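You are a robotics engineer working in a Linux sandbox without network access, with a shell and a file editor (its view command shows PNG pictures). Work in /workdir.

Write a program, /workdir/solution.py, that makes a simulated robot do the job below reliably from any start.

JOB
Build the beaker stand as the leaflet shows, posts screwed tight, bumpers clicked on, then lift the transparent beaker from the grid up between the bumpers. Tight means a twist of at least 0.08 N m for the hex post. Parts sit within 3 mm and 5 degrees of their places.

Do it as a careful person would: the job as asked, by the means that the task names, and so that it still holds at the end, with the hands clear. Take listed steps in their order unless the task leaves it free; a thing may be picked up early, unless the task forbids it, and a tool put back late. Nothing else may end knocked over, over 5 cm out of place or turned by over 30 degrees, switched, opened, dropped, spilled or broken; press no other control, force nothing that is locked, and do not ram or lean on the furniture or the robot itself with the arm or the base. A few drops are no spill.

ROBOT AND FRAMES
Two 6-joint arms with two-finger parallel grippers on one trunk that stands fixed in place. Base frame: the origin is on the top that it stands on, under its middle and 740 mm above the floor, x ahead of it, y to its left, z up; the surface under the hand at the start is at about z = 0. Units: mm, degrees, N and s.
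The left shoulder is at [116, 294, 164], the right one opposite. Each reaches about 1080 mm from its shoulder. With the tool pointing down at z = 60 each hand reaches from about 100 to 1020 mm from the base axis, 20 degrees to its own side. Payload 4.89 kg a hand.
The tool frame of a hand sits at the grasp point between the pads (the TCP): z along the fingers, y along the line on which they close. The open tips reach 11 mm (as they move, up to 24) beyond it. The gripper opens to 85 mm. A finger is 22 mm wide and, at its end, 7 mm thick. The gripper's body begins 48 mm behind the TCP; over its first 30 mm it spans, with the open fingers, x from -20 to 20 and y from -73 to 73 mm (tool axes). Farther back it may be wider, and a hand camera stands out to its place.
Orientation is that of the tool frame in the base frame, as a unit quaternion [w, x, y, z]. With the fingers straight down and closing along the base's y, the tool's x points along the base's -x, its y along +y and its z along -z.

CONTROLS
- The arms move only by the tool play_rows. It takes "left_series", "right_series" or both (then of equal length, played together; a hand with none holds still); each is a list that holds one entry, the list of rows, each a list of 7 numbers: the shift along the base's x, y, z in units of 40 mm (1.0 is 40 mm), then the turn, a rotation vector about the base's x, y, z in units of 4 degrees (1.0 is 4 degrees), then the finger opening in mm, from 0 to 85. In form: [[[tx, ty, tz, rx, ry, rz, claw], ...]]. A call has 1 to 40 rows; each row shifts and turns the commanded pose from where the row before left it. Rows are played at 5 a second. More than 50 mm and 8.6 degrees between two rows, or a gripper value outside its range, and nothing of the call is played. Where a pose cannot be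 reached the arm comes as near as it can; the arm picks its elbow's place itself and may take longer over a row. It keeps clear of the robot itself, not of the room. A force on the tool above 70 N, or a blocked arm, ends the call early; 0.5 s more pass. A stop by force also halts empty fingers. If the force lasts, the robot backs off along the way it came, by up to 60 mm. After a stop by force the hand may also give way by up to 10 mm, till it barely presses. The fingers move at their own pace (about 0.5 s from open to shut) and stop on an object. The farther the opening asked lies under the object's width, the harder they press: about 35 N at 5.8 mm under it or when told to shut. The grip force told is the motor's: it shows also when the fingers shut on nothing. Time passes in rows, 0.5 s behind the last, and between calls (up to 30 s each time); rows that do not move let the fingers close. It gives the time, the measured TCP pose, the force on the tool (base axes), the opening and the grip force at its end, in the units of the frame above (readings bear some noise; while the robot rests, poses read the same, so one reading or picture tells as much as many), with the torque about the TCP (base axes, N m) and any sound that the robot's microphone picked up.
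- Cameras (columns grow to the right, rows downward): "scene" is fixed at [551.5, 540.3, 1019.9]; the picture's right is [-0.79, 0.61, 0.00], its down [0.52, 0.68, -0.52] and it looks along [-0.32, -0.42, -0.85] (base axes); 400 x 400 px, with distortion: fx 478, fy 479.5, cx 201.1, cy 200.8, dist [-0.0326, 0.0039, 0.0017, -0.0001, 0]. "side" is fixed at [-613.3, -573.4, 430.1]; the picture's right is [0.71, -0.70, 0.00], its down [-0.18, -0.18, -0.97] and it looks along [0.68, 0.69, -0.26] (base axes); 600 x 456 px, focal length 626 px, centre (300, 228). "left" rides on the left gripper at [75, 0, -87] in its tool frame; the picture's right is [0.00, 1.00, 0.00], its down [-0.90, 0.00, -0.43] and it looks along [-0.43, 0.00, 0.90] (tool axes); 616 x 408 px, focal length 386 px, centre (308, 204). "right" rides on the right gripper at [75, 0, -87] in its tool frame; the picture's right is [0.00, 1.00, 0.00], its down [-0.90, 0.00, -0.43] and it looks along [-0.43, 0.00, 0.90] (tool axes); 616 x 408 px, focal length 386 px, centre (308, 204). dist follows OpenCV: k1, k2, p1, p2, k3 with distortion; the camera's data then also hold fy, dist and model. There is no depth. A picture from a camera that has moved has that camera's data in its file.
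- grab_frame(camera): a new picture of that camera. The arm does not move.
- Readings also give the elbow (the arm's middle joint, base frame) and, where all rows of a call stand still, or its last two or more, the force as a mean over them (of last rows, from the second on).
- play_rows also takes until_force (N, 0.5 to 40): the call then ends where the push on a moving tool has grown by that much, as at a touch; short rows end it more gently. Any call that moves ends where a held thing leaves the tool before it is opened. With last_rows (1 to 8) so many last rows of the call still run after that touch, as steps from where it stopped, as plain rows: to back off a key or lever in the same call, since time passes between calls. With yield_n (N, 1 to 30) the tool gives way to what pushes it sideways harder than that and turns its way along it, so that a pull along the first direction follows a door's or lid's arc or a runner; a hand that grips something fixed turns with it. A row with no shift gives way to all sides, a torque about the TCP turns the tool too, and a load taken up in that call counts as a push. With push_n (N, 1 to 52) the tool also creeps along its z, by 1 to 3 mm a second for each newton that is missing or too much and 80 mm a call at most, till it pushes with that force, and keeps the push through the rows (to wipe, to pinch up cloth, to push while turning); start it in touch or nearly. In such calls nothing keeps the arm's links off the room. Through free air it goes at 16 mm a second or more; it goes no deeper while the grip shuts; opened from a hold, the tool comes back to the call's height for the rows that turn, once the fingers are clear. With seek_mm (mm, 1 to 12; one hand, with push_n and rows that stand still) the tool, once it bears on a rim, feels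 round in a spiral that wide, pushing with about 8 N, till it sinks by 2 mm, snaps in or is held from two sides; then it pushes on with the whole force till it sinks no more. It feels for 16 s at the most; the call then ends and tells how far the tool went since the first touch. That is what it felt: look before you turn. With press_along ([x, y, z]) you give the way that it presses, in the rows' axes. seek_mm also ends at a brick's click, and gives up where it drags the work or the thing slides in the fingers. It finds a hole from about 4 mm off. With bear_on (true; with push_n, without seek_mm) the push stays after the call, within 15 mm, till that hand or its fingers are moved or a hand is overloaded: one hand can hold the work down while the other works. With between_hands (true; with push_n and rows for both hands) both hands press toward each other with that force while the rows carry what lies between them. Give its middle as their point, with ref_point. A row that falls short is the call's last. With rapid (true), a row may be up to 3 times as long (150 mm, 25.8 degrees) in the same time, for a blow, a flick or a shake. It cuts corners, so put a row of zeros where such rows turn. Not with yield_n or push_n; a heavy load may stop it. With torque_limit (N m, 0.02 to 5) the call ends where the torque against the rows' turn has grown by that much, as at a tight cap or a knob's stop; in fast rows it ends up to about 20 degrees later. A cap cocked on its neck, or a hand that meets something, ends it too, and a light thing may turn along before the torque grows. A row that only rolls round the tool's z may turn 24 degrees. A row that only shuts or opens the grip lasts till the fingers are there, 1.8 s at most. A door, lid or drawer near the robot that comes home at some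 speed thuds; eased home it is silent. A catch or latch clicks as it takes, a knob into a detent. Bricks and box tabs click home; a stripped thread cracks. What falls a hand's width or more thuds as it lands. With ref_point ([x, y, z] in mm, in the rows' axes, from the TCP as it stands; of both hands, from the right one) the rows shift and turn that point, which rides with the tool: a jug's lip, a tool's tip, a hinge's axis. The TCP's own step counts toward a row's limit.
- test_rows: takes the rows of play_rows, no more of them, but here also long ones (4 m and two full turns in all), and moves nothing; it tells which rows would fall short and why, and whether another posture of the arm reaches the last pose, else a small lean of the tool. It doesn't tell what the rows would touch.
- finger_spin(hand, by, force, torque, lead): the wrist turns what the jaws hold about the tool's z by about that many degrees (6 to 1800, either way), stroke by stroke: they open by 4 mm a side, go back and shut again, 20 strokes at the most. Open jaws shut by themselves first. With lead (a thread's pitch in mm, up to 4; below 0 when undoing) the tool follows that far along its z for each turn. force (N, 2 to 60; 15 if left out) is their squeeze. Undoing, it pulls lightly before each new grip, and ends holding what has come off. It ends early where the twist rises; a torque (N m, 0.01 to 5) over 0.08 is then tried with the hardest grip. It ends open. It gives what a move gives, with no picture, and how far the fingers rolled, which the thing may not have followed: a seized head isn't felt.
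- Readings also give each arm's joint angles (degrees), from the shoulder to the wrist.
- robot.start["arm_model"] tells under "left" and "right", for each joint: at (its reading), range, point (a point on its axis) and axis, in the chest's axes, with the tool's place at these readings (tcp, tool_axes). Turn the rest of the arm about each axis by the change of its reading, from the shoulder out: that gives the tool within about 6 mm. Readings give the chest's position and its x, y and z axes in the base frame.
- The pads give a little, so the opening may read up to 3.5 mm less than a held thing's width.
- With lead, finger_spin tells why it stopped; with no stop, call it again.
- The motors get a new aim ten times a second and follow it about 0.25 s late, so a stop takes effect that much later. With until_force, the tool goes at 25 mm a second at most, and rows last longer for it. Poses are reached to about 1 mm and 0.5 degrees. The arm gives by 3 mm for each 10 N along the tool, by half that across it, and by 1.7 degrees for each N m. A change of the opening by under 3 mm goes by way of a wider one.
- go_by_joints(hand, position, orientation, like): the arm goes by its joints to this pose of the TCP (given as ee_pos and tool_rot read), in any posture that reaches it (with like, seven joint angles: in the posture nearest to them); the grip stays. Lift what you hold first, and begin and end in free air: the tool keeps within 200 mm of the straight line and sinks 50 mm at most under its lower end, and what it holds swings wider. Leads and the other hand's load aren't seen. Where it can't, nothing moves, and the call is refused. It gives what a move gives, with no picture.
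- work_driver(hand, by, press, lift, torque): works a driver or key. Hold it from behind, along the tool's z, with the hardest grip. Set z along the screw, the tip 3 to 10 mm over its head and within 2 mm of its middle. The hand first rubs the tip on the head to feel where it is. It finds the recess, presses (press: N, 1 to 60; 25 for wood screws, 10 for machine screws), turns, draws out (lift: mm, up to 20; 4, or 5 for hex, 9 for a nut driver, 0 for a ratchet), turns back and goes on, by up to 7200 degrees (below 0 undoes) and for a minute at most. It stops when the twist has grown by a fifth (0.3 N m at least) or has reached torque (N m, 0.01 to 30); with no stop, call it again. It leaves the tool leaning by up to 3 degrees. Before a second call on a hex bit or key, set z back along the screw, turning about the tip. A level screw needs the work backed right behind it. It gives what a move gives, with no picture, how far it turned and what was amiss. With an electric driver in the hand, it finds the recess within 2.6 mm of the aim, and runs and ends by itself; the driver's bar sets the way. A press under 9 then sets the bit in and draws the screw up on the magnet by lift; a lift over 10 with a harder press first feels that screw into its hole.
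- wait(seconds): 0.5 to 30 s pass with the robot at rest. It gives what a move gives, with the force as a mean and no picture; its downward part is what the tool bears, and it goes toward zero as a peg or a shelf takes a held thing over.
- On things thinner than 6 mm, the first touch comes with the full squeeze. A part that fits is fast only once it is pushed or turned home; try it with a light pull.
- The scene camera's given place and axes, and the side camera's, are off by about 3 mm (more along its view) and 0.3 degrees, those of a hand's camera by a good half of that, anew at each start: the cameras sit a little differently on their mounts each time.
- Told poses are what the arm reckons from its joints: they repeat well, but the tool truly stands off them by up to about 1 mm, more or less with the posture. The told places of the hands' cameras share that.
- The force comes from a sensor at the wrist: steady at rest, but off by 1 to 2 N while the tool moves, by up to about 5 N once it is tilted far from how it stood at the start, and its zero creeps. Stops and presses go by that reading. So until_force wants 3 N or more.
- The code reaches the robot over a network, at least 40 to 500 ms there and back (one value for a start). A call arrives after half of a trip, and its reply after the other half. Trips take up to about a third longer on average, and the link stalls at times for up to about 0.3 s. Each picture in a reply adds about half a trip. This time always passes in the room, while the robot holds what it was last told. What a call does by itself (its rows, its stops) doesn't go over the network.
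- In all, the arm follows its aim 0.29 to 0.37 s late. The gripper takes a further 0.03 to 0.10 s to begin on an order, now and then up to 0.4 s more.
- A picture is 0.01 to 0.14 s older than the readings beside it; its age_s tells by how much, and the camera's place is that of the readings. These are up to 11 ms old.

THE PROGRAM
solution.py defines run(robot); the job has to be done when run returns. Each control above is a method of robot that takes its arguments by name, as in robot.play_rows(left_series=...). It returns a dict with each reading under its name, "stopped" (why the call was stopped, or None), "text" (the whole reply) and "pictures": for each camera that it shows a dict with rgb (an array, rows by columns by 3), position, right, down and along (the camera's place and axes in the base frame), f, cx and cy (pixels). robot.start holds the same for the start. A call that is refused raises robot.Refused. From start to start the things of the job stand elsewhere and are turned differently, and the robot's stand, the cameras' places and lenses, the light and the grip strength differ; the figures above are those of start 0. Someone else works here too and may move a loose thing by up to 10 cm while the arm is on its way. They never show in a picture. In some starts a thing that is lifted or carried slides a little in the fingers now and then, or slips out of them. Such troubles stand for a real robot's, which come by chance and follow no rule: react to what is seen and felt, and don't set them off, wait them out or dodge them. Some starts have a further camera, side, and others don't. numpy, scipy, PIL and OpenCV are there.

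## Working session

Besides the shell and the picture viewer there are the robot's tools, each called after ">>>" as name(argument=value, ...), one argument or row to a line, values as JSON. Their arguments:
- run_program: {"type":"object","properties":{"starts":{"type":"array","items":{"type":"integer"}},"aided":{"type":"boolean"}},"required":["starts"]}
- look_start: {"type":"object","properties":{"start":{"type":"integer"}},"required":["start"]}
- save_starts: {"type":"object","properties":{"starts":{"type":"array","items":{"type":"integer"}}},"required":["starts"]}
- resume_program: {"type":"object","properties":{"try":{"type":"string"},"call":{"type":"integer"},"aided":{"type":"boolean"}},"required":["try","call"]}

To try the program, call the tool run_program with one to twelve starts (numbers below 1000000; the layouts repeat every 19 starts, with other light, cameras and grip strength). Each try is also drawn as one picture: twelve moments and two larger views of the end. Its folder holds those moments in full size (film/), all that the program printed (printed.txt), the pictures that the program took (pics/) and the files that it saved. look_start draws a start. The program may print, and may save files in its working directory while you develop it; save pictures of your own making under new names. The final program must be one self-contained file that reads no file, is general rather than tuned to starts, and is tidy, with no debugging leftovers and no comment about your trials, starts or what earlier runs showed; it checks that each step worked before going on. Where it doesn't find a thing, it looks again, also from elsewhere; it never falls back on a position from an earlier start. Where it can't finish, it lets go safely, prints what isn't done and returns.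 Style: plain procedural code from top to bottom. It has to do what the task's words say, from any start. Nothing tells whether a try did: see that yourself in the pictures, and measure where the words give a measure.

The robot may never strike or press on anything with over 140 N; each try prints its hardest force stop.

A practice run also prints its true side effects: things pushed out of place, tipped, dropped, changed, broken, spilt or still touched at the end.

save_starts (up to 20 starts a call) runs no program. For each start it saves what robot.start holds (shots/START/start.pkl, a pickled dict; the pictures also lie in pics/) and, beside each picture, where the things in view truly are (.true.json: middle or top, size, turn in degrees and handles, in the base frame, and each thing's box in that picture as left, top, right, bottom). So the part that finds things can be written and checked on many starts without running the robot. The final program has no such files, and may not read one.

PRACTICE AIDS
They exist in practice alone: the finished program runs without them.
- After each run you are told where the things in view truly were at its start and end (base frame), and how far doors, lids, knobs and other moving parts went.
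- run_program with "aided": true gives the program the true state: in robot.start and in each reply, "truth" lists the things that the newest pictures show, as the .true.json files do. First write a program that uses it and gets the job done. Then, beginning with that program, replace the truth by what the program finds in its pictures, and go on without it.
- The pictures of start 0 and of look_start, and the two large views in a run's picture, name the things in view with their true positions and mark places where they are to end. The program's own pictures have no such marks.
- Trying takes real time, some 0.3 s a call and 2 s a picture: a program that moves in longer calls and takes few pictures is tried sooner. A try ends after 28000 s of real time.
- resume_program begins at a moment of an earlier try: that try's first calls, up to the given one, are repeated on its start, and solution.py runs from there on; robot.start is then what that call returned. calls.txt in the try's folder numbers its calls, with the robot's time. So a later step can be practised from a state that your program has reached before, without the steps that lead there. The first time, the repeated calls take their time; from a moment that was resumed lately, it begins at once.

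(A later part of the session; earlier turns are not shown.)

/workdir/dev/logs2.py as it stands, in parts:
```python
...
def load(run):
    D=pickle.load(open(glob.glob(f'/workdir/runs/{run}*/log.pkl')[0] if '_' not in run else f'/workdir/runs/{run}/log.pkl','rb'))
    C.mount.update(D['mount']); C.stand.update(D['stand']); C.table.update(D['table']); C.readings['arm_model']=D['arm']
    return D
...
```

```bash
cd /workdir && cat src/j_work.py | head -420
```

```text
# --------------------------------------------------------------- picking up

WIDTH = {"hex post": 19.0, "spacer": 18.0, "bumper": 16.5, "plain deck": 3.0, "pinned deck": 3.0, "beaker": 20.0}


def in_hand(hand):
    """The held part, in the base frame."""
    return dict(held[hand], frame=joined(tool(hand), held[hand]["frame"]))


def spins(kind):
    return range(30, 390, 60) if kind == "hex post" else range(0, 360, 15)


def hold_of(pose, cost, width, slack=16.0):
    return dict(pose=pose, cost=cost, width=width, opening=min(width + slack, OPEN))


def standing_holds(kind, pitches):
    """Holds in the frame of a standing small part."""
    pads = ((13.0, 0.0),) if kind == "bumper" else ((24.0, 0.0), (39.0, 4.0))
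    for spin, pitch, aside in grid(spins(kind), pitches, (0, -6, 6)):
        rot = yawed(spin) @ turn([0, pitch, 0]) @ DOWN
        for pad, cost in pads:
            middle = (pad + abs(pitch) / 8) * UP + aside * yawed(spin)[:, 0]
            yield hold_of((middle - 15 * rot[:, 2], rot), cost + abs(pitch) / 4 + abs(aside) / 2, WIDTH[kind])


def lying_holds(kind):
    """Holds in the frame of a lying part, x down. The cheap ones are near its foot and leave its tip
    to the other hand; the others, across it anywhere or by its ends, serve to get it into the open."""
    length, width = KINDS[kind]["length"], 22.0 if kind == "hex post" else WIDTH[kind]
    spots = {-3.5: 0, 10: 10, 22: 11} if kind == "bumper" else {13: 0, 3: 3, 25: 10, 35: 10, 45: 10, 55: 11}
    for flip, pitch, roll, deep in grid((0, 180), (0, -15, 15, -30, 30), (0, -12, 12), (6.5, 3.5)):
        rot = yawed(roll) @ turn([0, 90 + pitch, 0]) @ yawed(flip)
        cost = abs(pitch) / 4 + abs(roll) / 4 + 6.5 - deep
        for along, slack in grid(list(spots), (14, 8)):
            pose = along * UP + (deep - tip_reach(width)) * rot[:, 2], rot
            yield hold_of(pose, cost + spots[along] + (14 - slack) / 2, width, slack)
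    for flip, roll, aside in grid((-90, 90), (0, -15, 15, -30, 30), (0, -4, 4, -7, 7)):
        rot = yawed(roll) @ turn([0, 90, 0]) @ yawed(flip)
        pose = length / 2 * UP + aside * rot[:, 0] + (6 - abs(roll) / 8 - tip_reach(length)) * rot[:, 2], rot
        yield hold_of(pose, 11 + abs(roll) / 4 + abs(aside) / 2, length, 12)


def holds_on(hand, part):
    """The ways to take hold of the part."""
    kind, frame = part["kind"], part["frame"]
    if kind in DECKS:
        holds = [hold_of((yawed(side) @ [DECK_HALF - TAB_THICK / 2, along, 26.0], yawed(side + flip) @ DOWN),
                         abs(along) / 3, WIDTH[kind])
                 for side, flip, along in grid((0, 180), (-90, 90), (0, -14, 14))]
    elif kind == "beaker":
        goal = goal_at(hand, kind, MIDDLE[0], STEPS[kind]["turns"][0])
        holds = [hold_of(backed((HANDLE_FOOT + (-pitch / 4, 0, 5), turn([0, pitch, 0]) @ yawed(flip) @ DOWN), 15),
                         pitch / 2, WIDTH[kind]) for flip, pitch in grid((0, 180), (0, 7, 14))]
        holds = [hold for hold in holds if abs(wrist_roll(hand, *joined(goal, hold["pose"]))) < 155]
    elif is_upright(part):
        holds = standing_holds(kind, (0, -12, 12, -24, 24, -36, 36))
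    elif tilt(frame[1][:, 2]) > 145:
        frame, holds = joined(frame, (KINDS[kind]["length"] * UP, DOWN)), standing_holds(kind, (0, -12, -24, -36))
    else:
        frame, holds = (frame[0], along_axes(frame[1][:, 2])), lying_holds(kind)
    return [dict(hold, pose=joined(frame, hold["pose"])) for hold in holds]


def take_hold(robot, hand, part, hold):
    """Shuts the fingers on the part and checks that it is between them."""
    width = set_jaws(robot, hand, 0)
    if not 0.8 * hold["width"] - 1 < width < hold["width"] + 4:
        set_jaws(robot, hand, hold["opening"])
        raise Trouble(f"the fingers did not shut on the {part['kind']}")
    origin, rot = joined(inverse(tool(hand)), part["frame"])
    if part["kind"] in SMALL and abs(rot[1, 2]) < 0.7:
        origin, rot = origin * [1, 0, 1], aligning(rot[:, 2], rot[:, 2] * [1, 0, 1]) @ rot
    held[hand] = dict(kind=part["kind"], frame=(origin, rot), width=width, place=place_of(part),
                      fallen=part["kind"] in SMALL and rot[2, 2] > -0.7)


def grasp(robot, hand, part):
    """Takes hold of a loose part, after a last look from above it. Tells whether there was room."""
    kind = part["kind"]
    park(robot, OTHER[hand])
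    hold = best_hold(robot, hand, holds_on(hand, part), obstacles(but=part))
    if hold is None or not travel(robot, hand, raised(hold["pose"], 85 if kind in SMALL else 70), hold["opening"]):
        return False
    spread = 1.5 * np.eye(6)[[0, 1] if kind == "beaker" else [0, 1, 5]]
    again = resighted(matcher([look(robot, hand)], kind, close=True), part, spread,
                      within(part["frame"], centre_of(part)))
    shift = centre_of(again) - centre_of(part)
    if again["score"] < 0.6 * LEAST[kind] or np.linalg.norm(shift) > 5:
        raise Trouble(f"the {kind} is no longer where it was seen")
    pose = hold["pose"][0] + shift / 2, hold["pose"][1]
    move(robot, hand, [raised(pose, 65), pose], step=5, until_force=6)
    take_hold(robot, hand, dict(part, frame=(part["frame"][0] + shift / 2, part["frame"][1])), hold)
    forget(loose, part)
    return True


def check_hold(robot, hand, *more_eyes):
    """Looks at the held part and notes how far it has slid down and, if it hangs to one side, turned."""
    pose, part = tool(hand), in_hand(hand)
    (origin, rot), kind = part["frame"], part["kind"]
    if kind == "beaker":        # it hangs by the top of its handle, and its glass distorts the view
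        return
    match = matcher([look(robot, eye) for eye in (hand, *more_eyes)], kind)
    lopsided = kind in DECKS or part["fallen"]
    pads, closing = placed(pose, 15 * UP), pose[1][:, 1]
    aside, ahead, rise, angle = grid((-0.5, 0, 0.5), (-1.2, 0, 1.2) if part["fallen"] else (0,),
                                     np.arange(-40, 16, 1.0), range(-24, 25, 2) if lopsided else (0,)).T
    turns = Rotation.from_rotvec(angle[:, None] * closing, degrees=True).as_matrix()
    origins = pads + turns @ (origin - pads) + rise[:, None] * UP + ahead[:, None] * np.cross(closing, UP)
    rots = turns @ rot
    scores = sum(match(origins + aside[:, None] * closing, rots, layer) for layer in ("soft", "sharp")) / 2
    scores -= np.abs(rise) / 2000 + np.abs(angle) / 300
    guesses = [dict(part, score=0.1)]
    for _ in range(5):
        k = np.argmax(scores)
        guesses.append(dict(part, frame=(origins[k], rots[k]), score=scores[k]))
        scores[(np.abs(rise - rise[k]) < 3) & (np.abs(angle - angle[k]) < 5)] = -1
    if lopsided:
        spread = np.kron(np.eye(2), pose[1].T) * np.array([0.8, 0.4, 0.8, 0.5, 0.8, 0.6])[:, None]
        guesses = [dict(part, score=0.17)] + [resighted(match, each, spread, within(each["frame"], pads))
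                                              for each in guesses]
    best = max(guesses, key=lambda each: each["score"] - np.linalg.norm(turn_vector(each["frame"][1] @ rot.T)) / 300)
    held[hand]["frame"] = joined(inverse(pose), best["frame"])


def can_pass(part):
    """Whether a held part that has fallen is held across its foot, so that another hand can take its tip."""
    return abs(part["frame"][1][0, 2]) > 0.8 and within(part["frame"], 22 * UP)[2] < KINDS[part["kind"]]["body"] / 3


def hand_over(robot, hand):
    """Passes a part that was picked up lying to the other hand, which takes it from its tip."""
    taker, kind = OTHER[hand], held[hand]["kind"]
    axis, own = unit([0, -SIDE[hand], 1]), held[hand]["frame"][1][:, 2]
    rots = [Rotation.align_vectors([axis, (sense, 0, 0)], [own, (0, 1, 0)])[0].as_matrix() for sense in (-1, 1)]
    meeting = np.array([stand[hand][0][0] + 125, 0, 200])
    if not any(travel(robot, hand, raised((meeting, min(rots, key=lambda rot: rot[2, 2])), by)) for by in (0, 60)):
        raise Trouble("the hands find no way to each other")

    def pose_on(part):
        beyond = 34.0 if kind == "bumper" else 54.0
        return max((joined(part["frame"], (beyond * UP, yawed(spin) @ DOWN)) for spin in spins(kind)),
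                   key=lambda pose: pose[1][:, 0] @ tool(hand)[1][:, 2])

    hold = hold_of(pose_on(in_hand(hand)), 0, WIDTH[kind])
    set_jaws(robot, taker, hold["opening"])
    move(robot, taker, [raised(backed(hold["pose"], 200), 40), backed(hold["pose"], 70)])
    check_hold(robot, hand, taker)
    move(robot, taker, [backed(pose_on(in_hand(hand)), 60)], step=10, degrees=4)
    part = resighted(matcher([look(robot, taker)], kind), in_hand(hand), np.eye(6)[:3])
    if part["score"] < LEAST[kind]:
        raise Trouble(f"the {taker} hand does not see the {kind} that it is to take")
    move(robot, taker, [backed(pose_on(part), 55), pose_on(part)], step=4, until_force=5)
    take_hold(robot, taker, part, hold)
    let_go(robot, hand)
    move(robot, hand, [backed(tool(hand), 120)], step=15)
    park(robot, hand)
    return taker


def place_of(part):
    """The free place on the stand where the part already sits; None if it sits on none."""
    kind, (origin, rot) = part["kind"], joined(inverse(stand["left"]), part["frame"])
    step = STEPS[kind]
    turned = kind in SMALL or min(abs(wrapped(heading(rot[:, 0]) - angle)) for angle in step["turns"]) < 3
    low = -2.5 < origin[2] - step["height"] < (6 if kind == "hex post" else 3)
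    level = tilt(rot[:, 2]) < (4 if kind in SMALL else 1.5)
    return next((place for place in free_places(kind)
                 if turned and low and level and apart(origin, place) < 3 and kind != "beaker"), None)


def free_places(kind):
    return [place for place in STEPS[kind]["places"]
            if not any(part["kind"] == kind and (part["place"] == place).all() for part in fitted)]


def hands_for(spot):
    return HANDS if spot[1] > (stand["left"][0][1] - 40) / 2 else HANDS[::-1]


def is_sure(part, doubted):
    """Whether a sighting from close by is good enough to reach for."""
    return part["score"] > LEAST[part["kind"]] + (0.05 if is_upright(part) else 0.11) - (0.03 if doubted else 0)


def fetch(robot, part):
    """Takes a close look at the part and picks it up. Returns the hand that holds it."""
    kind, doubted = part["kind"], times_doubted(part)
    for _ in range(3):
        spot = centre_of(part)
        hands = hands_for(spot)[::-1 if doubted % 3 == 2 and abs(spot[1]) < 200 else 1]
        views = views_around(robot, hands[0], spot, 230 if kind in SMALL else 280)
        forget(loose, part)
        take_stock(views, spot, 130)
        near = [other for other in loose
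                if other["kind"] == kind and is_sure(other, doubted) and apart(centre_of(other), spot) < 130]
        if not near:
            raise Trouble(f"a closer look shows no {kind} there")
        part = min(near, key=lambda other: apart(centre_of(other), spot))
        if apart(centre_of(part), spot) < 25:
            break
    hand = next((hand for hand in hands if grasp(robot, hand, part)), None)
    if hand is None:
        raise Trouble(f"there is no room to take hold of the {kind}")
    if held[hand]["place"] is None:
        move(robot, hand, [raised(tool(hand), 25)], step=6)
    return hand_over(robot, hand) if can_pass(held[hand]) else hand


# -------------------------------------------------------------- setting down

def lower(robot, hand, briskly, slowly):
    """Goes down by these two stretches, or until the hand meets something."""
    steps = [3] * round(briskly / 3) + [1] * round(slowly)
    return play(robot, hand, [[0, 0, -step / 40, 0, 0, 0, 0] for step in steps], until_force=4)


def let_go(robot, hand):
    set_jaws(robot, hand, min(held.pop(hand)["width"] + 12, OPEN))


def hover_over(robot, hand, goals, height):
    """Carries the held part to that height over one of the goal frames and returns that frame;
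    None if the hand has no room at any of them."""
    points = obstacles()
    points = points[np.linalg.norm(points[:, :2] - goals[0][0][:2], axis=1) > 6]
    holds = [dict(hold_of(joined(goal, inverse(held[hand]["frame"])), 0, held[hand]["width"], 12), goal=goal)
             for goal in goals]
    hold = best_hold(robot, hand, holds, points)
    if hold is None or not travel(robot, hand, raised(hold["pose"], height)):
        return None
    check_hold(robot, hand)
    move(robot, hand, [raised(joined(hold["goal"], inverse(held[hand]["frame"])), height)], step=8, degrees=3)
    return hold["goal"]


def resting_frame(part):
    """How a held part comes to rest at the origin: standing if it is held so, else lying
    or, if it is on its head, aslant so that it topples."""
    if not part["fallen"]:
        return np.zeros(3), np.eye(3)
    (origin, rot), axis = part["frame"], part["frame"][1][:, 2]
    lean = 0 if abs(axis[1]) > 0.7 else 45 if axis[2] > 0.7 else np.degrees(np.arctan(axis[2] / axis[0]))
    pose = np.zeros(3), turn([0, lean, 0]) @ DOWN
    tips = grid((-13, 13), (0,), (tip_reach(part["width"]) + 1,))
    lowest = placed(pose, np.vstack([bulk(part), tips]))[:, 2].min()
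    return joined((-at_height(placed(pose, middle_of(part)), lowest), pose[1]), (origin, rot))


def put_aside(robot, hand):
    """Sets the held part down on a bare stretch of the table, on the hand's own side."""
    kind, spots, rest = held[hand]["kind"], table["bare"], resting_frame(held[hand])
    reach = np.linalg.norm(spots[:, :2] - ARM_BASE * (1, SIDE[hand]), axis=1)
    spots = spots[(spots[:, 0] > 160) & (SIDE[hand] * spots[:, 1] > -100) & (reach > 280) & (reach < 680)]
    room = np.minimum(cKDTree(obstacles()[:, :2]).query(spots[:, :2])[0], cKDTree(table["taken"]).query(spots)[0] + 20)
    worth = np.minimum(room, 80 if kind in SMALL else 120) - np.linalg.norm(spots - tool(hand)[0], axis=1) / 30
    for _ in range(12):
        spot = spots[np.argmax(worth)] + DECK_THICK * UP * (kind in DECKS)
        worth[np.linalg.norm(spots - spot, axis=1) < 40] = -np.inf
        goal = hover_over(robot, hand, [joined((spot, yawed(angle)), rest) for angle in range(0, 360, 30)], SLIDE + 5)
        if goal is not None:
            lower(robot, hand, SLIDE - 5, 25)
            loose.append(dict(kind=kind, frame=goal, score=0.5))
            let_go(robot, hand)
            move(robot, hand, [raised(tool(hand), 80)], step=15)
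            return
    raise Trouble(f"there is no room to put the {kind} aside")


def goal_at(hand, kind, place, angle=0):
    origin, rot = joined(stand[hand], (lifted(place, STEPS[kind]["height"]), yawed(angle)))
    return origin + nudge[hand], rot


def seat(robot, hand, place):
    """Lowers the held part onto its place, feeling for the stud or the pins if it meets their ends.
    Tells whether it clicked."""
    kind = held[hand]["kind"]
    goals = [goal_at(hand, kind, place, angle) for angle in STEPS[kind]["turns"]]
    peg = STEPS[kind]["peg"]

    def is_high():
        return in_hand(hand)["frame"][0][2] - goals[0][0][2] > {"hex post": 8, "beaker": 15}.get(kind, 5)

    for attempt in range(3):
        if hover_over(robot, hand, goals, peg + SLIDE) is None:
            raise Trouble(f"the {hand} hand has no room at the {kind}'s place")
        reply = lower(robot, hand, SLIDE - 5, peg + 12)
        touched, heard = reply["stopped"], reply["text"]
        if is_high():
            check_hold(robot, hand)
        if is_high() and kind != "beaker":
            heard += play(robot, hand, still(hand, 4), push_n=8, press_along=[0, 0, -1])["text"]
        if is_high() and (kind in SMALL or (kind in DECKS and attempt > 0)):
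            heard += play(robot, hand, still(hand, 3), push_n=8, seek_mm=4, press_along=[0, 0, -1])["text"]
        if touched and not is_high():
            return "snap" in heard
        move(robot, hand, [raised(tool(hand), peg + 10)], step=6)
    mishaps.append(goals[0][0])
    raise Trouble(f"the {kind} does not go down onto its place")


def level_yaw(hand):
    """The tool's orientation with its lean taken out."""
    return yawed(lean_and_yaw(tool(hand)[1])[1]) @ DOWN


def screw_tight(robot, hand, foot):
    """Turns the hex post that stands on a stud between the open fingers until the twist rises."""
    move(robot, hand, [(at_height(foot, PLATE_TOP + 56), level_yaw(hand))], step=3, degrees=3)
    for _ in range(3):
        reply = noted(robot.finger_spin(hand=hand, by=1260, force=15, torque=0.15, lead=1.25))
        jaws[hand] = reply[hand + "_opening"]
        if "twist" in reply["text"]:
            return True
    return False


def press_home(robot, hand, foot):
    """Presses on a bumper's head with shut fingers, so that it clicks if it has not yet."""
    top = foot + KINDS["bumper"]["length"] * UP
    move(robot, hand, [raised(tool(hand), 30), (top + 50 * UP, level_yaw(hand))], step=10, degrees=4)
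    set_jaws(robot, hand, 0)
    lower(robot, hand, 12, 20)
    heard = play(robot, hand, still(hand, 5), push_n=15)["text"]
    return "snap" in heard or abs(tool(hand)[0][2] - tip_reach(0) - top[2] + 1) < 3


def fit(robot, hand):
    """Builds the held part into the stand."""
    kind, place, clicked = held[hand]["kind"], held[hand]["place"], False
    if place is None:
        about = cKDTree(np.vstack([ROBOT_BULK] + [bulk(part) for each in SMALL for part in likely(each)])[:, :2])
        place = max(free_places(kind), key=lambda place: min(about.query(goal_at(hand, kind, place)[0][:2])[0], 50))
        clicked = seat(robot, hand, place)
    foot, rot = in_hand(hand)["frame"]
    goal = goal_at(hand, kind, place)[0]
    part = dict(kind=kind, frame=(goal, yawed(heading(rot[:, 0]))), place=place, score=0.5)
    loose.append(part)
    let_go(robot, hand)
    fast = True
    if kind == "hex post":
        fast = screw_tight(robot, hand, (foot + goal) / 2)
        nudge[hand] += fast * np.clip(at_height(tool(hand)[0] - goal, 0), -2, 2) / 2
    elif kind == "bumper" and not clicked:
        fast = press_home(robot, hand, goal)
    if not fast:
        raise Trouble(f"the {kind} is not fast")
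    forget(loose, part)
    fitted.append(part)
    move(robot, hand, [raised(tool(hand), 75)], step=12)


def verify(robot, kind):
    """Looks at the parts of this kind on the stand. Those not seen in their places count as loose."""
    middle = placed(stand["left"], UP * (STEPS[kind]["height"] + 25))
    views = views_around(robot, "left", middle, 280 if kind == "beaker" else 250)
    for part in [part for part in fitted if part["kind"] == kind]:
        origin = goal_at("left", kind, part["place"])[0] - nudge["left"]
        rots = np.array([part["frame"][1] @ yawed(angle) for angle in range(0, 60 if kind == "hex post" else 1, 3)])
        match = matcher(views, kind)
        rot = rots[np.argmax(match(np.tile(origin, (len(rots), 1)), rots, "sharp"))]
        spread = np.eye(6) if kind in DECKS else np.eye(6)[[0, 1, 2, 5]]
        seen = resighted(match, dict(part, frame=(origin, rot)), spread)
        offset = seen["frame"][0] - origin
        if seen["score"] < 0.6 * LEAST[kind] or np.abs(offset).max() > 2.5 or tilt(seen["frame"][1][:, 2]) > 1.5:
            forget(fitted, part)
            loose.append(dict(seen, score=0.5))
    if missing(kind):
        raise Trouble(f"a look at the stand does not show each {kind} in its place")


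# ------------------------------------------------------------------ the job

def recover(robot):
    """After a mishap: draws the hands back and sets down what they hold."""
    for hand in sorted(HANDS, key=lambda hand: hand in held):
        for attempt in range(3):
            try:
                pose = tool(hand)
                if attempt == 0 and pose[0][2] < 370:
                    meeting = hand not in held and np.linalg.norm(pose[0] - tool(OTHER[hand])[0]) < 200
                    play(robot, hand, rows_through(hand, [backed(pose, 70) if meeting else raised(pose, 70)], 10, 4))
                if hand in held:
                    put_aside(robot, hand)
                elif OTHER[hand] in held:
                    park(robot, hand)
                break
            except (Trouble, robot.Refused) as trouble:
                print("While making room:", trouble)


def well_seen(kind):
    return [part for part in likely(kind) if part["score"] > LEAST[kind] + 0.07]


def look_again(robot, kind):
    """Looks round each place where something went wrong, and over the whole table if a part is lost."""
    while mishaps:
        spot = mishaps.pop()
        floor = max([20] + [part["frame"][0][2] for part in fitted if apart(part["frame"][0], spot) < 100])
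        take_stock(views_around(robot, hands_for(spot)[0], at_height(spot, floor), 300), spot, 200)
        if len(well_seen(kind)) < missing(kind) and table["surveys"] < MOST_SURVEYS:
            survey(robot)


def next_part(robot, kind):
    """The loose part of this kind to take next, after a new survey if none is well seen."""
    parts = well_seen(kind)
    while not parts and table["surveys"] < MOST_SURVEYS:
        survey(robot)
        parts = likely(kind)
    if not likely(kind):
        raise Trouble(f"no {kind} is to be seen")
    return min(parts or likely(kind), key=lambda part: (times_doubted(part), apart(centre_of(part), stand["left"][0])))
```

```bash
cd /workdir && sed -n '420,$p' src/j_work.py; cat src/i_look.py; cat dev/hook.py; cat dev.sh
```

```text
    return min(parts or likely(kind), key=lambda part: (times_doubted(part), apart(centre_of(part), stand["left"][0])))


def in_the_way(part):
    """The nearest small part beside one that has defied the hands twice."""
    gap = cKDTree(bulk(part)).query
    others = [(gap(middle_of(other))[0], other) for kind in SMALL for other in well_seen(kind)
              if times_doubted(part) > max(1, times_doubted(other))]
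    return next((other for distance, other in sorted(others, key=lambda each: each[0]) if distance < 60), None)


def hemmed_in(kind):
    """A loose part of a later step that the hands could no longer take once the stand has grown."""
    order = list(STEPS)
    for later in SMALL:
        grown = [bulk(dict(kind=each, frame=goal_at("left", each, place)))
                 for each in order[:order.index(later) + 1] for place in STEPS[each]["places"]]
        for part in likely(later) if order.index(later) > order.index(kind) else []:
            if apart(centre_of(part), stand["left"][0]) < 170 and not times_doubted(part):
                points = np.vstack([obstacles(but=part)] + grown)
                if all(len(roomy_holds(hand, holds_on(hand, part), points, 3)) < 3 for hand in HANDS):
                    return part
    return None


def build(robot, kind):
    """Does one step of the leaflet, trying again after each mishap."""
    for _ in range(14 + 4 * missing(kind)):
        part = None
        try:
            look_again(robot, kind)
            if not missing(kind):
                return verify(robot, kind)
            part = hemmed_in(kind) or next_part(robot, kind)
            part = in_the_way(part) or part
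            hand = fetch(robot, part)
            if part["kind"] == kind and not held[hand]["fallen"]:
                fit(robot, hand)
            else:
                put_aside(robot, hand)
        except (Trouble, robot.Refused) as trouble:
            print("Trying again:", trouble)
            doubts.extend([part] if part else [])
            recover(robot)
    raise Trouble(f"too many tries with the {kind}")


def run(robot):
    noted(robot.start)
    try:
        for hand in HANDS:
            park(robot, hand)
        find_stand(robot)
        survey(robot)
        for kind in STEPS:
            build(robot, kind)
        for hand in HANDS:
            park(robot, hand)
    except (Trouble, robot.Refused) as trouble:
        print("Stopped:", trouble)
        recover(robot)
    left = [f"{missing(kind)} x {kind}" for kind in STEPS if missing(kind)]
    print("Not done: " + ", ".join(left) if left else "The stand is built and the beaker stands on it.")


# ------------------------------------------------------------ taking stock

# The score that a sighting must have to be noted at all.
LEAST = {"hex post": 0.2, "spacer": 0.22, "bumper": 0.27, "plain deck": 0.24, "pinned deck": 0.24, "beaker": 0.17}
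MOST_SURVEYS = 8


def missing(kind):
    return len(STEPS[kind]["places"]) - sum(part["kind"] == kind for part in fitted)


def forget(parts, part):
    parts[:] = [other for other in parts if other is not part]


def centre_of(part):
    return middle_of(part) if part["kind"] in SMALL else placed(part["frame"], 60 * UP * (part["kind"] == "beaker"))


def times_doubted(part):
    return sum(other["kind"] == part["kind"] and apart(centre_of(other), centre_of(part)) < 20 for other in doubts)


def likely(kind):
    """The best sightings of loose parts of this kind: as many as are missing, and all very good ones."""
    parts = sorted((part for part in loose if part["kind"] == kind),
                   key=lambda part: 0.05 * min(times_doubted(part), 2) - part["score"])
    return [part for k, part in enumerate(parts)
            if k < missing(kind) or (missing(kind) and part["score"] > LEAST[kind] + 0.13)]


def view_from(robot, hand, pose):
    """The picture from this pose, as a list of one; empty if the hand cannot get there."""
    reached = in_reach(robot, hand, [pose]) and travel(robot, hand, pose, OPEN)
    return [look(robot, hand)] if reached else []


def find_stand(robot):
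    """Finds the base plate and sets each hand's camera and reckoning by it."""
    for x, y in ((380, -40), (320, 40), (320, -140), (400, 60), (400, -140), (380, 180), (380, -260)):
        views = view_from(robot, "left", camera_pose([x, y, 0], 420, 0))
        frame = plate_in(views[0], (x - 50, y)) if views else None
        if frame is not None:
            break
    else:
        raise Trouble("the base plate is nowhere to be seen")
    for hand in HANDS:
        park(robot, OTHER[hand])
        views = []
        for yaw, lean in ((0, 0), (80, 0), (-80, 0), (-80, 25), (0, 25), (80, 25)):
            views += view_from(robot, hand, camera_pose(placed(frame, [0, -10, 0]), 265, yaw, lean))
        calibrate(hand, views, frame)


def map_table(views):
    """Notes where the table is bare, where parts may lie, the wall behind, and a bank where something
    large stands beyond the stand: leaning back if it is pale like the leaflet, else upright like a bin."""
    cells = lifted(mesh(np.arange(20, 800, 8.0), np.arange(-760, 760, 8.0)))
    green, pale = (np.array([sample(view["colours"][name], project(view, cells)) for view in views])
                   for name in ("table", "steel"))
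    seen = (green[..., 1] > 0.9).sum(axis=0)
    bare = green[..., 0].sum(axis=0) > 0.6 * np.maximum(seen, 1)
    wide = cv2.morphologyEx(bare.astype(np.uint8), cv2.MORPH_OPEN, np.ones((5, 5), np.uint8)) > 0
    low, high = cells[wide].min(axis=0), cells[wide].max(axis=0)
    inside = (cells[..., 0] <= high[0]) & (cells[..., 1] >= low[1]) & (cells[..., 1] <= high[1])
    covered = inside & (seen > 0) & (green[..., 0].max(axis=0) < 0.5) & (cells[..., 0] > stand["left"][0][0] + 115)
    for deck in loose:
        covered &= np.abs(within(deck["frame"], cells)[..., :2]).max(axis=-1) > 85
    covered = cv2.morphologyEx(covered.astype(np.uint8), cv2.MORPH_OPEN, np.ones((5, 5), np.uint8))
    count, labels = cv2.connectedComponents(covered)
    points = [block((high[0] + 30, high[0] + 30), (-700, 700), (0, 600), step=20)]
    for label in range(1, count):
        own = labels == label
        columns = np.flatnonzero(own.any(axis=0))
        if pale[..., 0].sum(axis=0)[own].sum() > 0.5 * seen[own].sum() and len(columns) > 20:
            front = cells[own.argmax(axis=0)[columns], columns]     # straight, but for what lies against it
            slope, offset = siegelslopes(front[:, 0], front[:, 1])
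            depth = cells[..., 0] - slope * cells[..., 1] - offset + 5
            covered[own & (depth < 0)] = 0
            points.append((cells + np.minimum(1.6 * depth, 270)[..., None] * UP)[own & (depth >= 0)])
        else:
            points += [cells[own & (np.cumsum(own, axis=0) < 15)] + z * UP for z in range(10, 140, 20)]
    inside &= np.linalg.norm(np.abs(cells[..., :2]) - ARM_BASE, axis=-1) > 150
    table.update(bare=cells[bare & inside], taken=cells[~(bare & inside)], fixed=np.vstack(points),
                 open=cKDTree(cells[inside & (np.cumsum(covered, axis=0) == 0)][:, :2]))


def on_table(points):
    return table["open"].query(points[..., :2])[0] < 8 if "open" in table else points[..., 0] > 0


def sightings(views, middle, reach, kind):
    """What in the views looks like a part of this kind within reach of the middle."""
    if kind in DECKS:
        heights = [18.0] + [PLATE_TOP + 63 * k for k in (1, 2) if apart(middle, stand["left"][0]) < reach + 70]
        return find_decks(views, middle, reach + 100, heights)
    spots = grid(*(np.arange(at - reach, at + reach, 2.5) for at in middle[:2]))
    spots = spots[(np.linalg.norm(spots - middle[:2], axis=1) < reach + 15) & on_table(spots)]
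    spots = spots[np.any([shown(view, lifted(spots, 20)) for view in views], axis=0)]
    if not len(spots):
        return []
    decks = [part["frame"][0] for part in loose + fitted if part["kind"] in DECKS]
    floors = [0.0, 6.0, PLATE_TOP] + [deck[2] for deck in decks if apart(deck, middle) < reach + 70]
    if kind == "beaker":
        return find_beaker(views, spots, floors + [31.0])
    studs = [goal_at("left", kind, place)[0] for place in free_places(kind)]
    return find_parts(views, kind, spots, floors, [stud for stud in studs if apart(stud, middle) < reach],
                      10 if reach > 300 else 5)


def take_stock(views, middle, reach, kinds=tuple(STEPS)):
    """Replaces what is known of the loose parts within reach of the middle by what the views show."""
    def is_outdated(part):
        if any(other["kind"] == part["kind"] and apart(centre_of(other), centre_of(part)) < 60
               for other in found if other["kind"] not in SMALL):
            return True
        return (part["kind"] in kinds and apart(centre_of(part), middle) < reach
                and sum(shown(view, centre_of(part)) for view in views) >= 2)

    def is_built_in(part):
        built = [ROBOT_BULK] + [bulk(other) for other in fitted if other["kind"] in SMALL]
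        if part["kind"] in DECKS:
            return any(other["kind"] in DECKS and np.linalg.norm(other["frame"][0] - part["frame"][0]) < 8
                       for other in fitted)
        return part["kind"] in SMALL and np.median(cKDTree(np.vstack(built)).query(axis_points(part))[0]) < 11.5

    wanted = [kind for kind in kinds if missing(kind)]
    if all(kind in wanted for kind in DECKS):
        wanted.remove(DECKS[0])
    found = [part for kind in wanted for part in sightings(views, middle, reach, kind)
             if part["score"] > LEAST[part["kind"]] and missing(part["kind"]) and not is_built_in(part)
             and apart(centre_of(part), middle) < reach and on_table(centre_of(part))]
    parts = found + [part for part in loose if missing(part["kind"]) and not is_outdated(part)]
    loose[:] = [part for part in parts if part["kind"] not in SMALL] + distinct(
        [part for part in parts if part["kind"] in SMALL])


def survey(robot):
    """Looks over the whole table; each further time from other places and at another angle."""
    yaw, lean, shift = ((0, 0, 0), (30, 10, 30), (-30, 10, -30))[table["surveys"] % 3]
    table["surveys"] += 1
    views, middle = [], stand["left"][0]
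    for hand, lanes in (("right", (-170, -340)), ("left", (360, 170, -20))):
        park(robot, OTHER[hand])
        for k, y in enumerate(lanes):
            for x in np.linspace(170, middle[0] + 125, 3)[::(-1) ** k]:
                views += view_from(robot, hand, camera_pose([x + shift, middle[1] + y + shift, 0], 400, yaw, lean))
    take_stock(views, middle, 620, DECKS)
    if "fixed" not in table:
        map_table(views)
    take_stock(views, middle, 620, SMALL + ("beaker",))


def views_around(robot, hand, target, distance, count=3):
    """Pictures of the target from sides as different as the room around it allows."""
    park(robot, OTHER[hand])
    points, options = obstacles(), []
    screens = cKDTree(np.vstack([ROBOT_BULK] + [bulk(part) for part in fitted]))
    for yaw in range(0, 360, 15):
        for further in range(0, 160, 40):
            pose = camera_pose(target, distance + further, yaw, CAMERA_LEAN)
            if abs(wrist_roll(hand, *pose)) < 165 and hand_gap(hand, pose, OPEN, points) > 20:
                sight = np.linspace(target, placed(pose, CAMERA_AT), 60)[8:]
                worth = (1 - further / 300) * (1.0 if screens.query(sight)[0].min() > 9 else 0.1)
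                options.append((worth, yaw, pose))
                break
    chosen = []
    while options and len(chosen) < count:
        worth = [each * min([110 - abs(wrapped(yaw)) / 20] + [abs(wrapped(yaw - other)) for other, _ in chosen])
                 for each, yaw, _ in options]
        _, yaw, pose = options.pop(int(np.argmax(worth)))
        if in_reach(robot, hand, [pose]):
            chosen.append((yaw, pose))
    poses = sorted((pose for _, pose in chosen), key=lambda pose: wrist_roll(hand, *pose))
    views = [look(robot, hand) for pose in poses[::-1 if wrist_roll(hand, *tool(hand)) > 0 else 1]
             if travel(robot, hand, pose, OPEN)]
    if len(views) < 2:
        raise Trouble(f"the {hand} hand finds no place to look from")
    return views


def matcher(views, kind, close=False):
    """The function that scores poses of such a part in the views; from close by, a beaker by its handle."""
    if kind in SMALL:
        return lambda origins, rots, layer: outline_match(views, kind, origins, rots, layer)
    match = deck_match if kind in DECKS else handle_match if close else beaker_match
    return lambda origins, rots, layer: match(views, origins, rots, layer)


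def resighted(match, part, spread, pivot=(0, 0, 0)):
    """The part where it scores best, after changes like the rows of the spread."""
    frame, _ = best_pose(lambda o, r: match(o, r, "soft"), part["frame"], spread, pivot, 6, 100)
    frame, score = best_pose(lambda o, r: match(o, r, "sharp"), frame, spread / 3, pivot, 8, 100)
    return dict(part, frame=frame, score=score)


# ======================= dev logging =======================
import pickle, time, sys, traceback
np.set_printoptions(precision=1, suppress=True)
_LOG=[]; _CALLS=[0]; _STACK=[]
def _p(*a): print('[%d]'%_CALLS[0],*a,flush=True)
def _fmt(part):
    f=part['frame']; return '%s %s t%.0f y%.0f s%.2f'%(part['kind'],centre_of(part).round(1),tilt(f[1][:,2]),heading(f[1][:,0]),part.get('score',0))
class _R:
    def __init__(s,r): s.r=r; s.start=r.start; s.Refused=r.Refused
    def __getattr__(s,n):
        def f(**k):
            _CALLS[0]+=1
            r=getattr(s.r,n)(**k)
            if n=='grab_frame':
                h=k['camera']; pic=dict(r['pictures'][h]); pic['rgb']=cv2.imencode('.jpg',np.asarray(pic['rgb']),[cv2.IMWRITE_JPEG_QUALITY,97,cv2.IMWRITE_JPEG_SAMPLING_FACTOR,cv2.IMWRITE_JPEG_SAMPLING_FACTOR_444])[1]
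                _LOG.append(dict(call=_CALLS[0],hand=h,pic=pic,truth=r.get('truth'),stack=list(_STACK),S={a:b for a,b in readings.items() if a not in('pictures','truth','text')},held={a:dict(b) for a,b in held.items()},fitted=list(fitted),loose=list(loose)))
            elif n=='test_rows':
                if 'every row' not in r['text']: _p('  test:',r['text'].replace('\n',' | ')[:150])
            else:
                h='left' if 'left_series' in k or k.get('hand')=='left' else 'right'
                extra=[l[:70] for l in r['text'].split('\n') if l and not l.startswith(('clock','left_','right_','chest')) and 'joints allow' not in l and not l.startswith(('head pan','stops so far'))]
                if extra: _p('  ',_STACK[-1:],h[0],r[h+'_ee_pos'],'F',r[h+'_force'],'o',r[h+'_opening'],extra)
            return r
        return f
def _wrap(name,before=None,after=None):
    g=globals()[name]
    def w(*a,**k):
        _STACK.append(name)
        try:
            if before: before(*a,**k)
            r=g(*a,**k)
            if after: after(r,*a,**k)
            return r
        finally: _STACK.pop()
    globals()[name]=w
def _held(hand):
    f=held[hand]['frame']; return '%s %s ax %s w%.1f'%(held[hand]['kind'],f[0],np.round(f[1][:,2],3).tolist(),held[hand]['width'])
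def _tool(hand):
    p,R=tool(hand); l,y=lean_and_yaw(R); return '%s %s lean %s yaw %.0f'%(hand,p,l[:2],y)
def _state(*a,**k):
    _STATES[_CALLS[0]]=pickle.dumps(dict(mount=mount,stand=stand,table=table,loose=loose,fitted=fitted,held=held,jaws=jaws,nudge=nudge,doubts=doubts,mishaps=mishaps,arm=readings['arm_model']))
_STATES={}
_wrap('find_stand',None,lambda r,robot:_p('stand',[(h,stand[h][0],round(heading(stand[h][1][:,0]),2)) for h in HANDS]))
_wrap('survey',lambda robot,*a:_p('SURVEY',a))
_wrap('take_stock',None,lambda r,views,middle,reach,*k:_p('stock cpu%.0f'%time.process_time(),'; '.join(_fmt(p) for p in loose if apart(centre_of(p),middle)<reach)))
_wrap('fetch',lambda robot,part:(_state(),_p('FETCH t%.0f'%readings['clock'],_fmt(part))))
_wrap('resighted',None,lambda r,views,part,*a:_p('  resighted',_STACK[-2],_fmt(r),'moved',centre_of(r)-centre_of(part)))
_wrap('take_hold',None,lambda r,robot,hand,*a:_p('  hold',_tool(hand),_held(hand)))
_wrap('seat',lambda robot,hand,place:_p('  seat',place),lambda r,robot,hand,place:_p('  seated',_tool(hand),'off',in_hand(hand)['frame'][0]-goal_at(hand,held[hand]['kind'],place)[0],r,'nudge',nudge[hand]))
for _n in ('views_around','grasp','park','hemmed_in','hand_over','put_aside','screw_tight','press_home','recover','lower','hover_over','verify','look_again'):
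    if _n in globals(): _wrap(_n,(lambda n:lambda *a,**k:_p('  '+n))(_n) if _n in('hand_over','put_aside','press_home','recover','verify') else None)
_NAMES={'hex post':'hex post','spacer':'brass spacer','bumper':'guide bumper','plain deck':'plain deck','pinned deck':'pinned deck','beaker':'small transparent beaker'}
def _truth_held(r,robot,hand,*a):
    if held[hand]['kind']=='beaker': return
    T=_LOG[-1]['truth']
    if not T: return _p('  inhand slid',held[hand]['frame'][0]-_BEFORE[0])
    part=dict(held[hand],frame=joined(tool(hand),held[hand]['frame'])); c=centre_of(part)
    own=[t for t in T if t['name']==_NAMES[part['kind']]]
    if own:
        t=min(own,key=lambda t:np.linalg.norm(np.array(t['centre'])-c))
        _p('  inhand',_fmt(part),'slid',held[hand]['frame'][0]-_BEFORE[0],'truth-c',np.array(t['centre'])-c,'yaw',t['yaw'],'tilt',t['tilt'])
_BEFORE=[0]
_wrap('check_hold',lambda robot,hand,*a:_BEFORE.__setitem__(0,held[hand]['frame'][0]),_truth_held)
_run=run
def run(robot):
    R=_R(robot)
    try:
        if 'RESUME' in globals():
            st=pickle.loads(RESUME); noted(robot.start); readings['arm_model']=st['arm']; _CALLS[0]=RESUME_AT
            for n in ('mount','stand','table','held','jaws','nudge'): globals()[n].update(st[n])
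            loose[:]=st['loose']; fitted[:]=st['fitted']; doubts[:]=st['doubts']
            noted(R.wait(seconds=0.5))
            globals()['find_stand']=lambda r:None
            sv=survey
            def sv2(r): globals()['survey']=sv
            globals()['survey']=sv2
            bd=build; first=[1]
            def bd2(r,k):
                if missing(k) or not first: first.clear(); bd(r,k)
            globals()['build']=bd2
            pk=park; n=[0]
            def park2(r,h):
                n[0]+=1
                if n[0]>2: pk(r,h)
            globals()['park']=park2
        _run(R)
    finally:
        pickle.dump(dict(log=_LOG,mount=mount,stand=stand,table=table,states=_STATES,arm=readings.get('arm_model')),open('log.pkl','wb'))
        print('cpu %.0f pictures %d calls %d'%(time.process_time(),len(_LOG),_CALLS[0]))
        print(' '*1400)
#!/bin/bash
# dev.sh [RUN CALL]: solution.py = sources + logging hook (+ saved state to resume from)
cd /workdir; ./build.sh; cat dev/core.py dev/hook.py > solution.py
if [ -n "$1" ]; then python3 - "$1" "$2" <<'P'
import sys,pickle
D=pickle.load(open(f'/workdir/runs/{sys.argv[1]}/log.pkl','rb'))
import zlib,base64
open('/workdir/solution.py','a').write('\nimport zlib,base64\nRESUME=zlib.decompress(base64.b64decode(%r))\nRESUME_AT=%s\n'%(base64.b64encode(zlib.compress(D['states'][int(sys.argv[2])])),sys.argv[2]))
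P
fi
python3 -c "import ast;ast.parse(open('/workdir/solution.py').read())" && python3 -c "import runpy;runpy.run_path('/workdir/solution.py')"
```

```bash
cd /workdir && cat tmp/r1.py tmp/r2.py; cat tmp/tab.py; python3 tmp/tab.py 0; python3 - <<'E'
import pickle
s=pickle.load(open('shots/0/start.pkl','rb'))
import json
print(json.dumps(s['arm_model'],default=lambda a:list(a)))
E
```

```text
import sys; sys.path.insert(0,'dev')
import pickle,numpy as np,re,collections
import core as C
np.set_printoptions(precision=1,suppress=True)
out,arm=pickle.load(open('runs/021_start0/reach.pkl','rb')); C.readings['arm_model']=arm
cnt=collections.Counter()
rows=[]
for pose,gap,n,t in out:
    line=t.split('\n')[0]
    k=re.sub(r'[\d.]+','N',re.sub(r'row [\d, ]+','row ',line))
    cnt[k]+=1
    w=C.backed(pose,242)[0]
    d=C.apart(w,C.ARM_BASE)
    ok='every row' in t
    rows.append((d,w[2],C.apart(pose[0],C.ARM_BASE),pose[0][2],C.tilt(-pose[1][:,2]),gap,ok,'no clear posture' in t,C.apart(w,(0,0)),line))
for k,v in cnt.most_common(): print(v,k[:260])
rows.sort()
for lo in range(100,520,20):
    r=[x for x in rows if lo<=x[0]<lo+20]
    if r: print(lo,len(r),'ok',sum(x[6] for x in r),'nopost',sum(x[7] for x in r))
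import sys; sys.path.insert(0,'dev')
import pickle,numpy as np,re,collections,cv2
import core as C
from core import *
np.set_printoptions(precision=1,suppress=True)
out,arm=pickle.load(open('runs/021_start0/reach.pkl','rb')); C.readings['arm_model']=arm
img=np.full((900,1400,3),255,np.uint8)
for pose,gap,n,t in out:
    line=t.split('\n')[0]; hand='left'
    wrist = pose[0] - 242 * pose[1][:, 2]
    across = SIDE[hand] * arm_normal(hand, *pose)
    bend = wrist - 100 * SIDE[hand] * unit(np.cross(pose[1][:, 2], across))
    fw=np.cross(arm_normal(hand,*pose),UP)
    sh=lifted(ARM_BASE,164)
    ok='every row' in t
    col=(0,160,0) if ok else (255,0,0) if 'another' in t else (0,0,255) if 'body' in t else (0,200,255)
    u=(wrist-sh)@fw; v=(bend-sh)@fw
    cv2.circle(img,(int(u*2.6),int(800-(wrist[2]-164)*3)),4,col,-1)
    if not ok and apart(wrist,ARM_BASE)>258: print(pose[0],wrist,round(apart(wrist,ARM_BASE)),round(gap),line[27:150])
for u in range(0,500,50): cv2.line(img,(int(u*2.6),0),(int(u*2.6),900),(200,200,200)); cv2.putText(img,str(u),(int(u*2.6),20),0,.6,(0,0,0))
cv2.imwrite('tmp/a.png',img)
import json,glob,pickle,sys
for i in map(int,sys.argv[1:]):
    T={}
    for f in glob.glob(f'shots/{i}/pics/*.true.json'):
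        for t in json.load(open(f))['things']:
            T[(t['name'],tuple(t['centre']))]=t
    d=pickle.load(open(f'shots/{i}/start.pkl','rb'))
    print('==',i,'L',d['left_ee_pos'],'R',d['right_ee_pos'],'chest',d['chest position'],d['chest axes'][0], list(d['pictures']))
    by={}
    for k in sorted(T):
        t=T[k]
        s='(%d,%d,%d'%tuple(t['centre'])
        if t['name'] in('plain deck','pinned deck','small transparent beaker','hex post') or t['tilt']: s+=' y%d'%t['yaw']
        if t['tilt']: s+=' t%d z%s'%(t['tilt'],t['foot_top_z'])
        by.setdefault(t['name'],[]).append(s+')')
    for n in by: print('  ',n,' '.join(by[n]))
== 0 L [554.6, 493.0, 253.0] R [473.2, -36.4, 298.6] chest [-0.0, -0.0, 164.0] [1.0, -0.0002, 0.0] ['scene', 'right', 'left', 'side']
   brass spacer (62,190,35) (157,58,35) (337,233,41) (381,83,35)
   guide bumper (108,135,11) (119,-77,11) (119,25,11) (161,104,11)
   hex post (186,195,44 y-90) (241,195,44 y-90) (279,187,44 y70) (351,195,44 y-90)
   parts bin (548,510,63)
   pinned deck (274,-330,22 y-129 t8 z[0.0, 44.0])
   plain deck (261,432,22 y-170 t10 z[0.0, 45.0])
   small transparent beaker (253,-123,72 y35)
{"left": {"at": [-23.97, 0.15, 0.0, 103.73, 103.88, 90.0, -23.98], "range": [[-170.0, 170.0], [-95.0, 112.0], [0.0, 0.0], [2.0, 164.0], [-66.0, 273.0], [-170.0, 170.0], [-175.0, 175.0]], "point": [[60.0, 420.0, 0.0], [116.1, 293.9, 0.0], [116.1, 293.9, 0.0], [63.8, 414.0, 425.0], [411.6, 568.7, 331.0], [463.2, 452.6, 331.0], [554.5, 493.3, 231.0]], "axis": [[0.0, 0.0, -1.0], [-0.4063, 0.9137, 0.0], [0.0, 0.0, 0.0], [-0.4063, 0.9137, 0.0], [0.4063, -0.9137, 0.0], [0.9137, 0.4063, 0.0], [0.0, 0.0, 1.0]], "slides": [false, false, false, false, false, false, false], "tcp": [554.6, 493.3, 89.0], "tool_axes": [[-1.0, 0.0, 0.0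], [0.0, 1.0, 0.0], [0.0, 0.0, -1.0]]}, "right": {"at": [29.14, 7.87, 0.0, 88.66, 96.58, 90.02, 29.04], "range": [[-170.0, 170.0], [-95.0, 112.0], [0.0, 0.0], [2.0, 164.0], [-66.0, 273.0], [-170.0, 170.0], [-175.0, 175.0]], "point": [[60.0, -420.0, 0.0], [-7.2, -299.5, 0.0], [-7.2, -299.5, 0.0], [107.4, -385.5, 421.0], [447.6, -195.9, 376.4], [385.8, -85.0, 376.4], [473.2, -36.3, 276.5]], "axis": [[0.0, 0.0, 1.0], [-0.4869, 0.8735, 0.0], [0.0, 0.0, 0.0], [-0.4869, 0.8735, 0.0], [0.4869, -0.8735, 0.0], [-0.8735, -0.4869, -0.0007], [0.0008, 0.0, -1.0]], "slides": [false, false, false, false, false, false, false], "tcp": [473.3, -36.3, 134.4], "tool_axes": [[-1.0, -0.0017, -0.0008], [-0.0017, 1.0, 0.0], [0.0008, 0.0, -1.0]]}}
```

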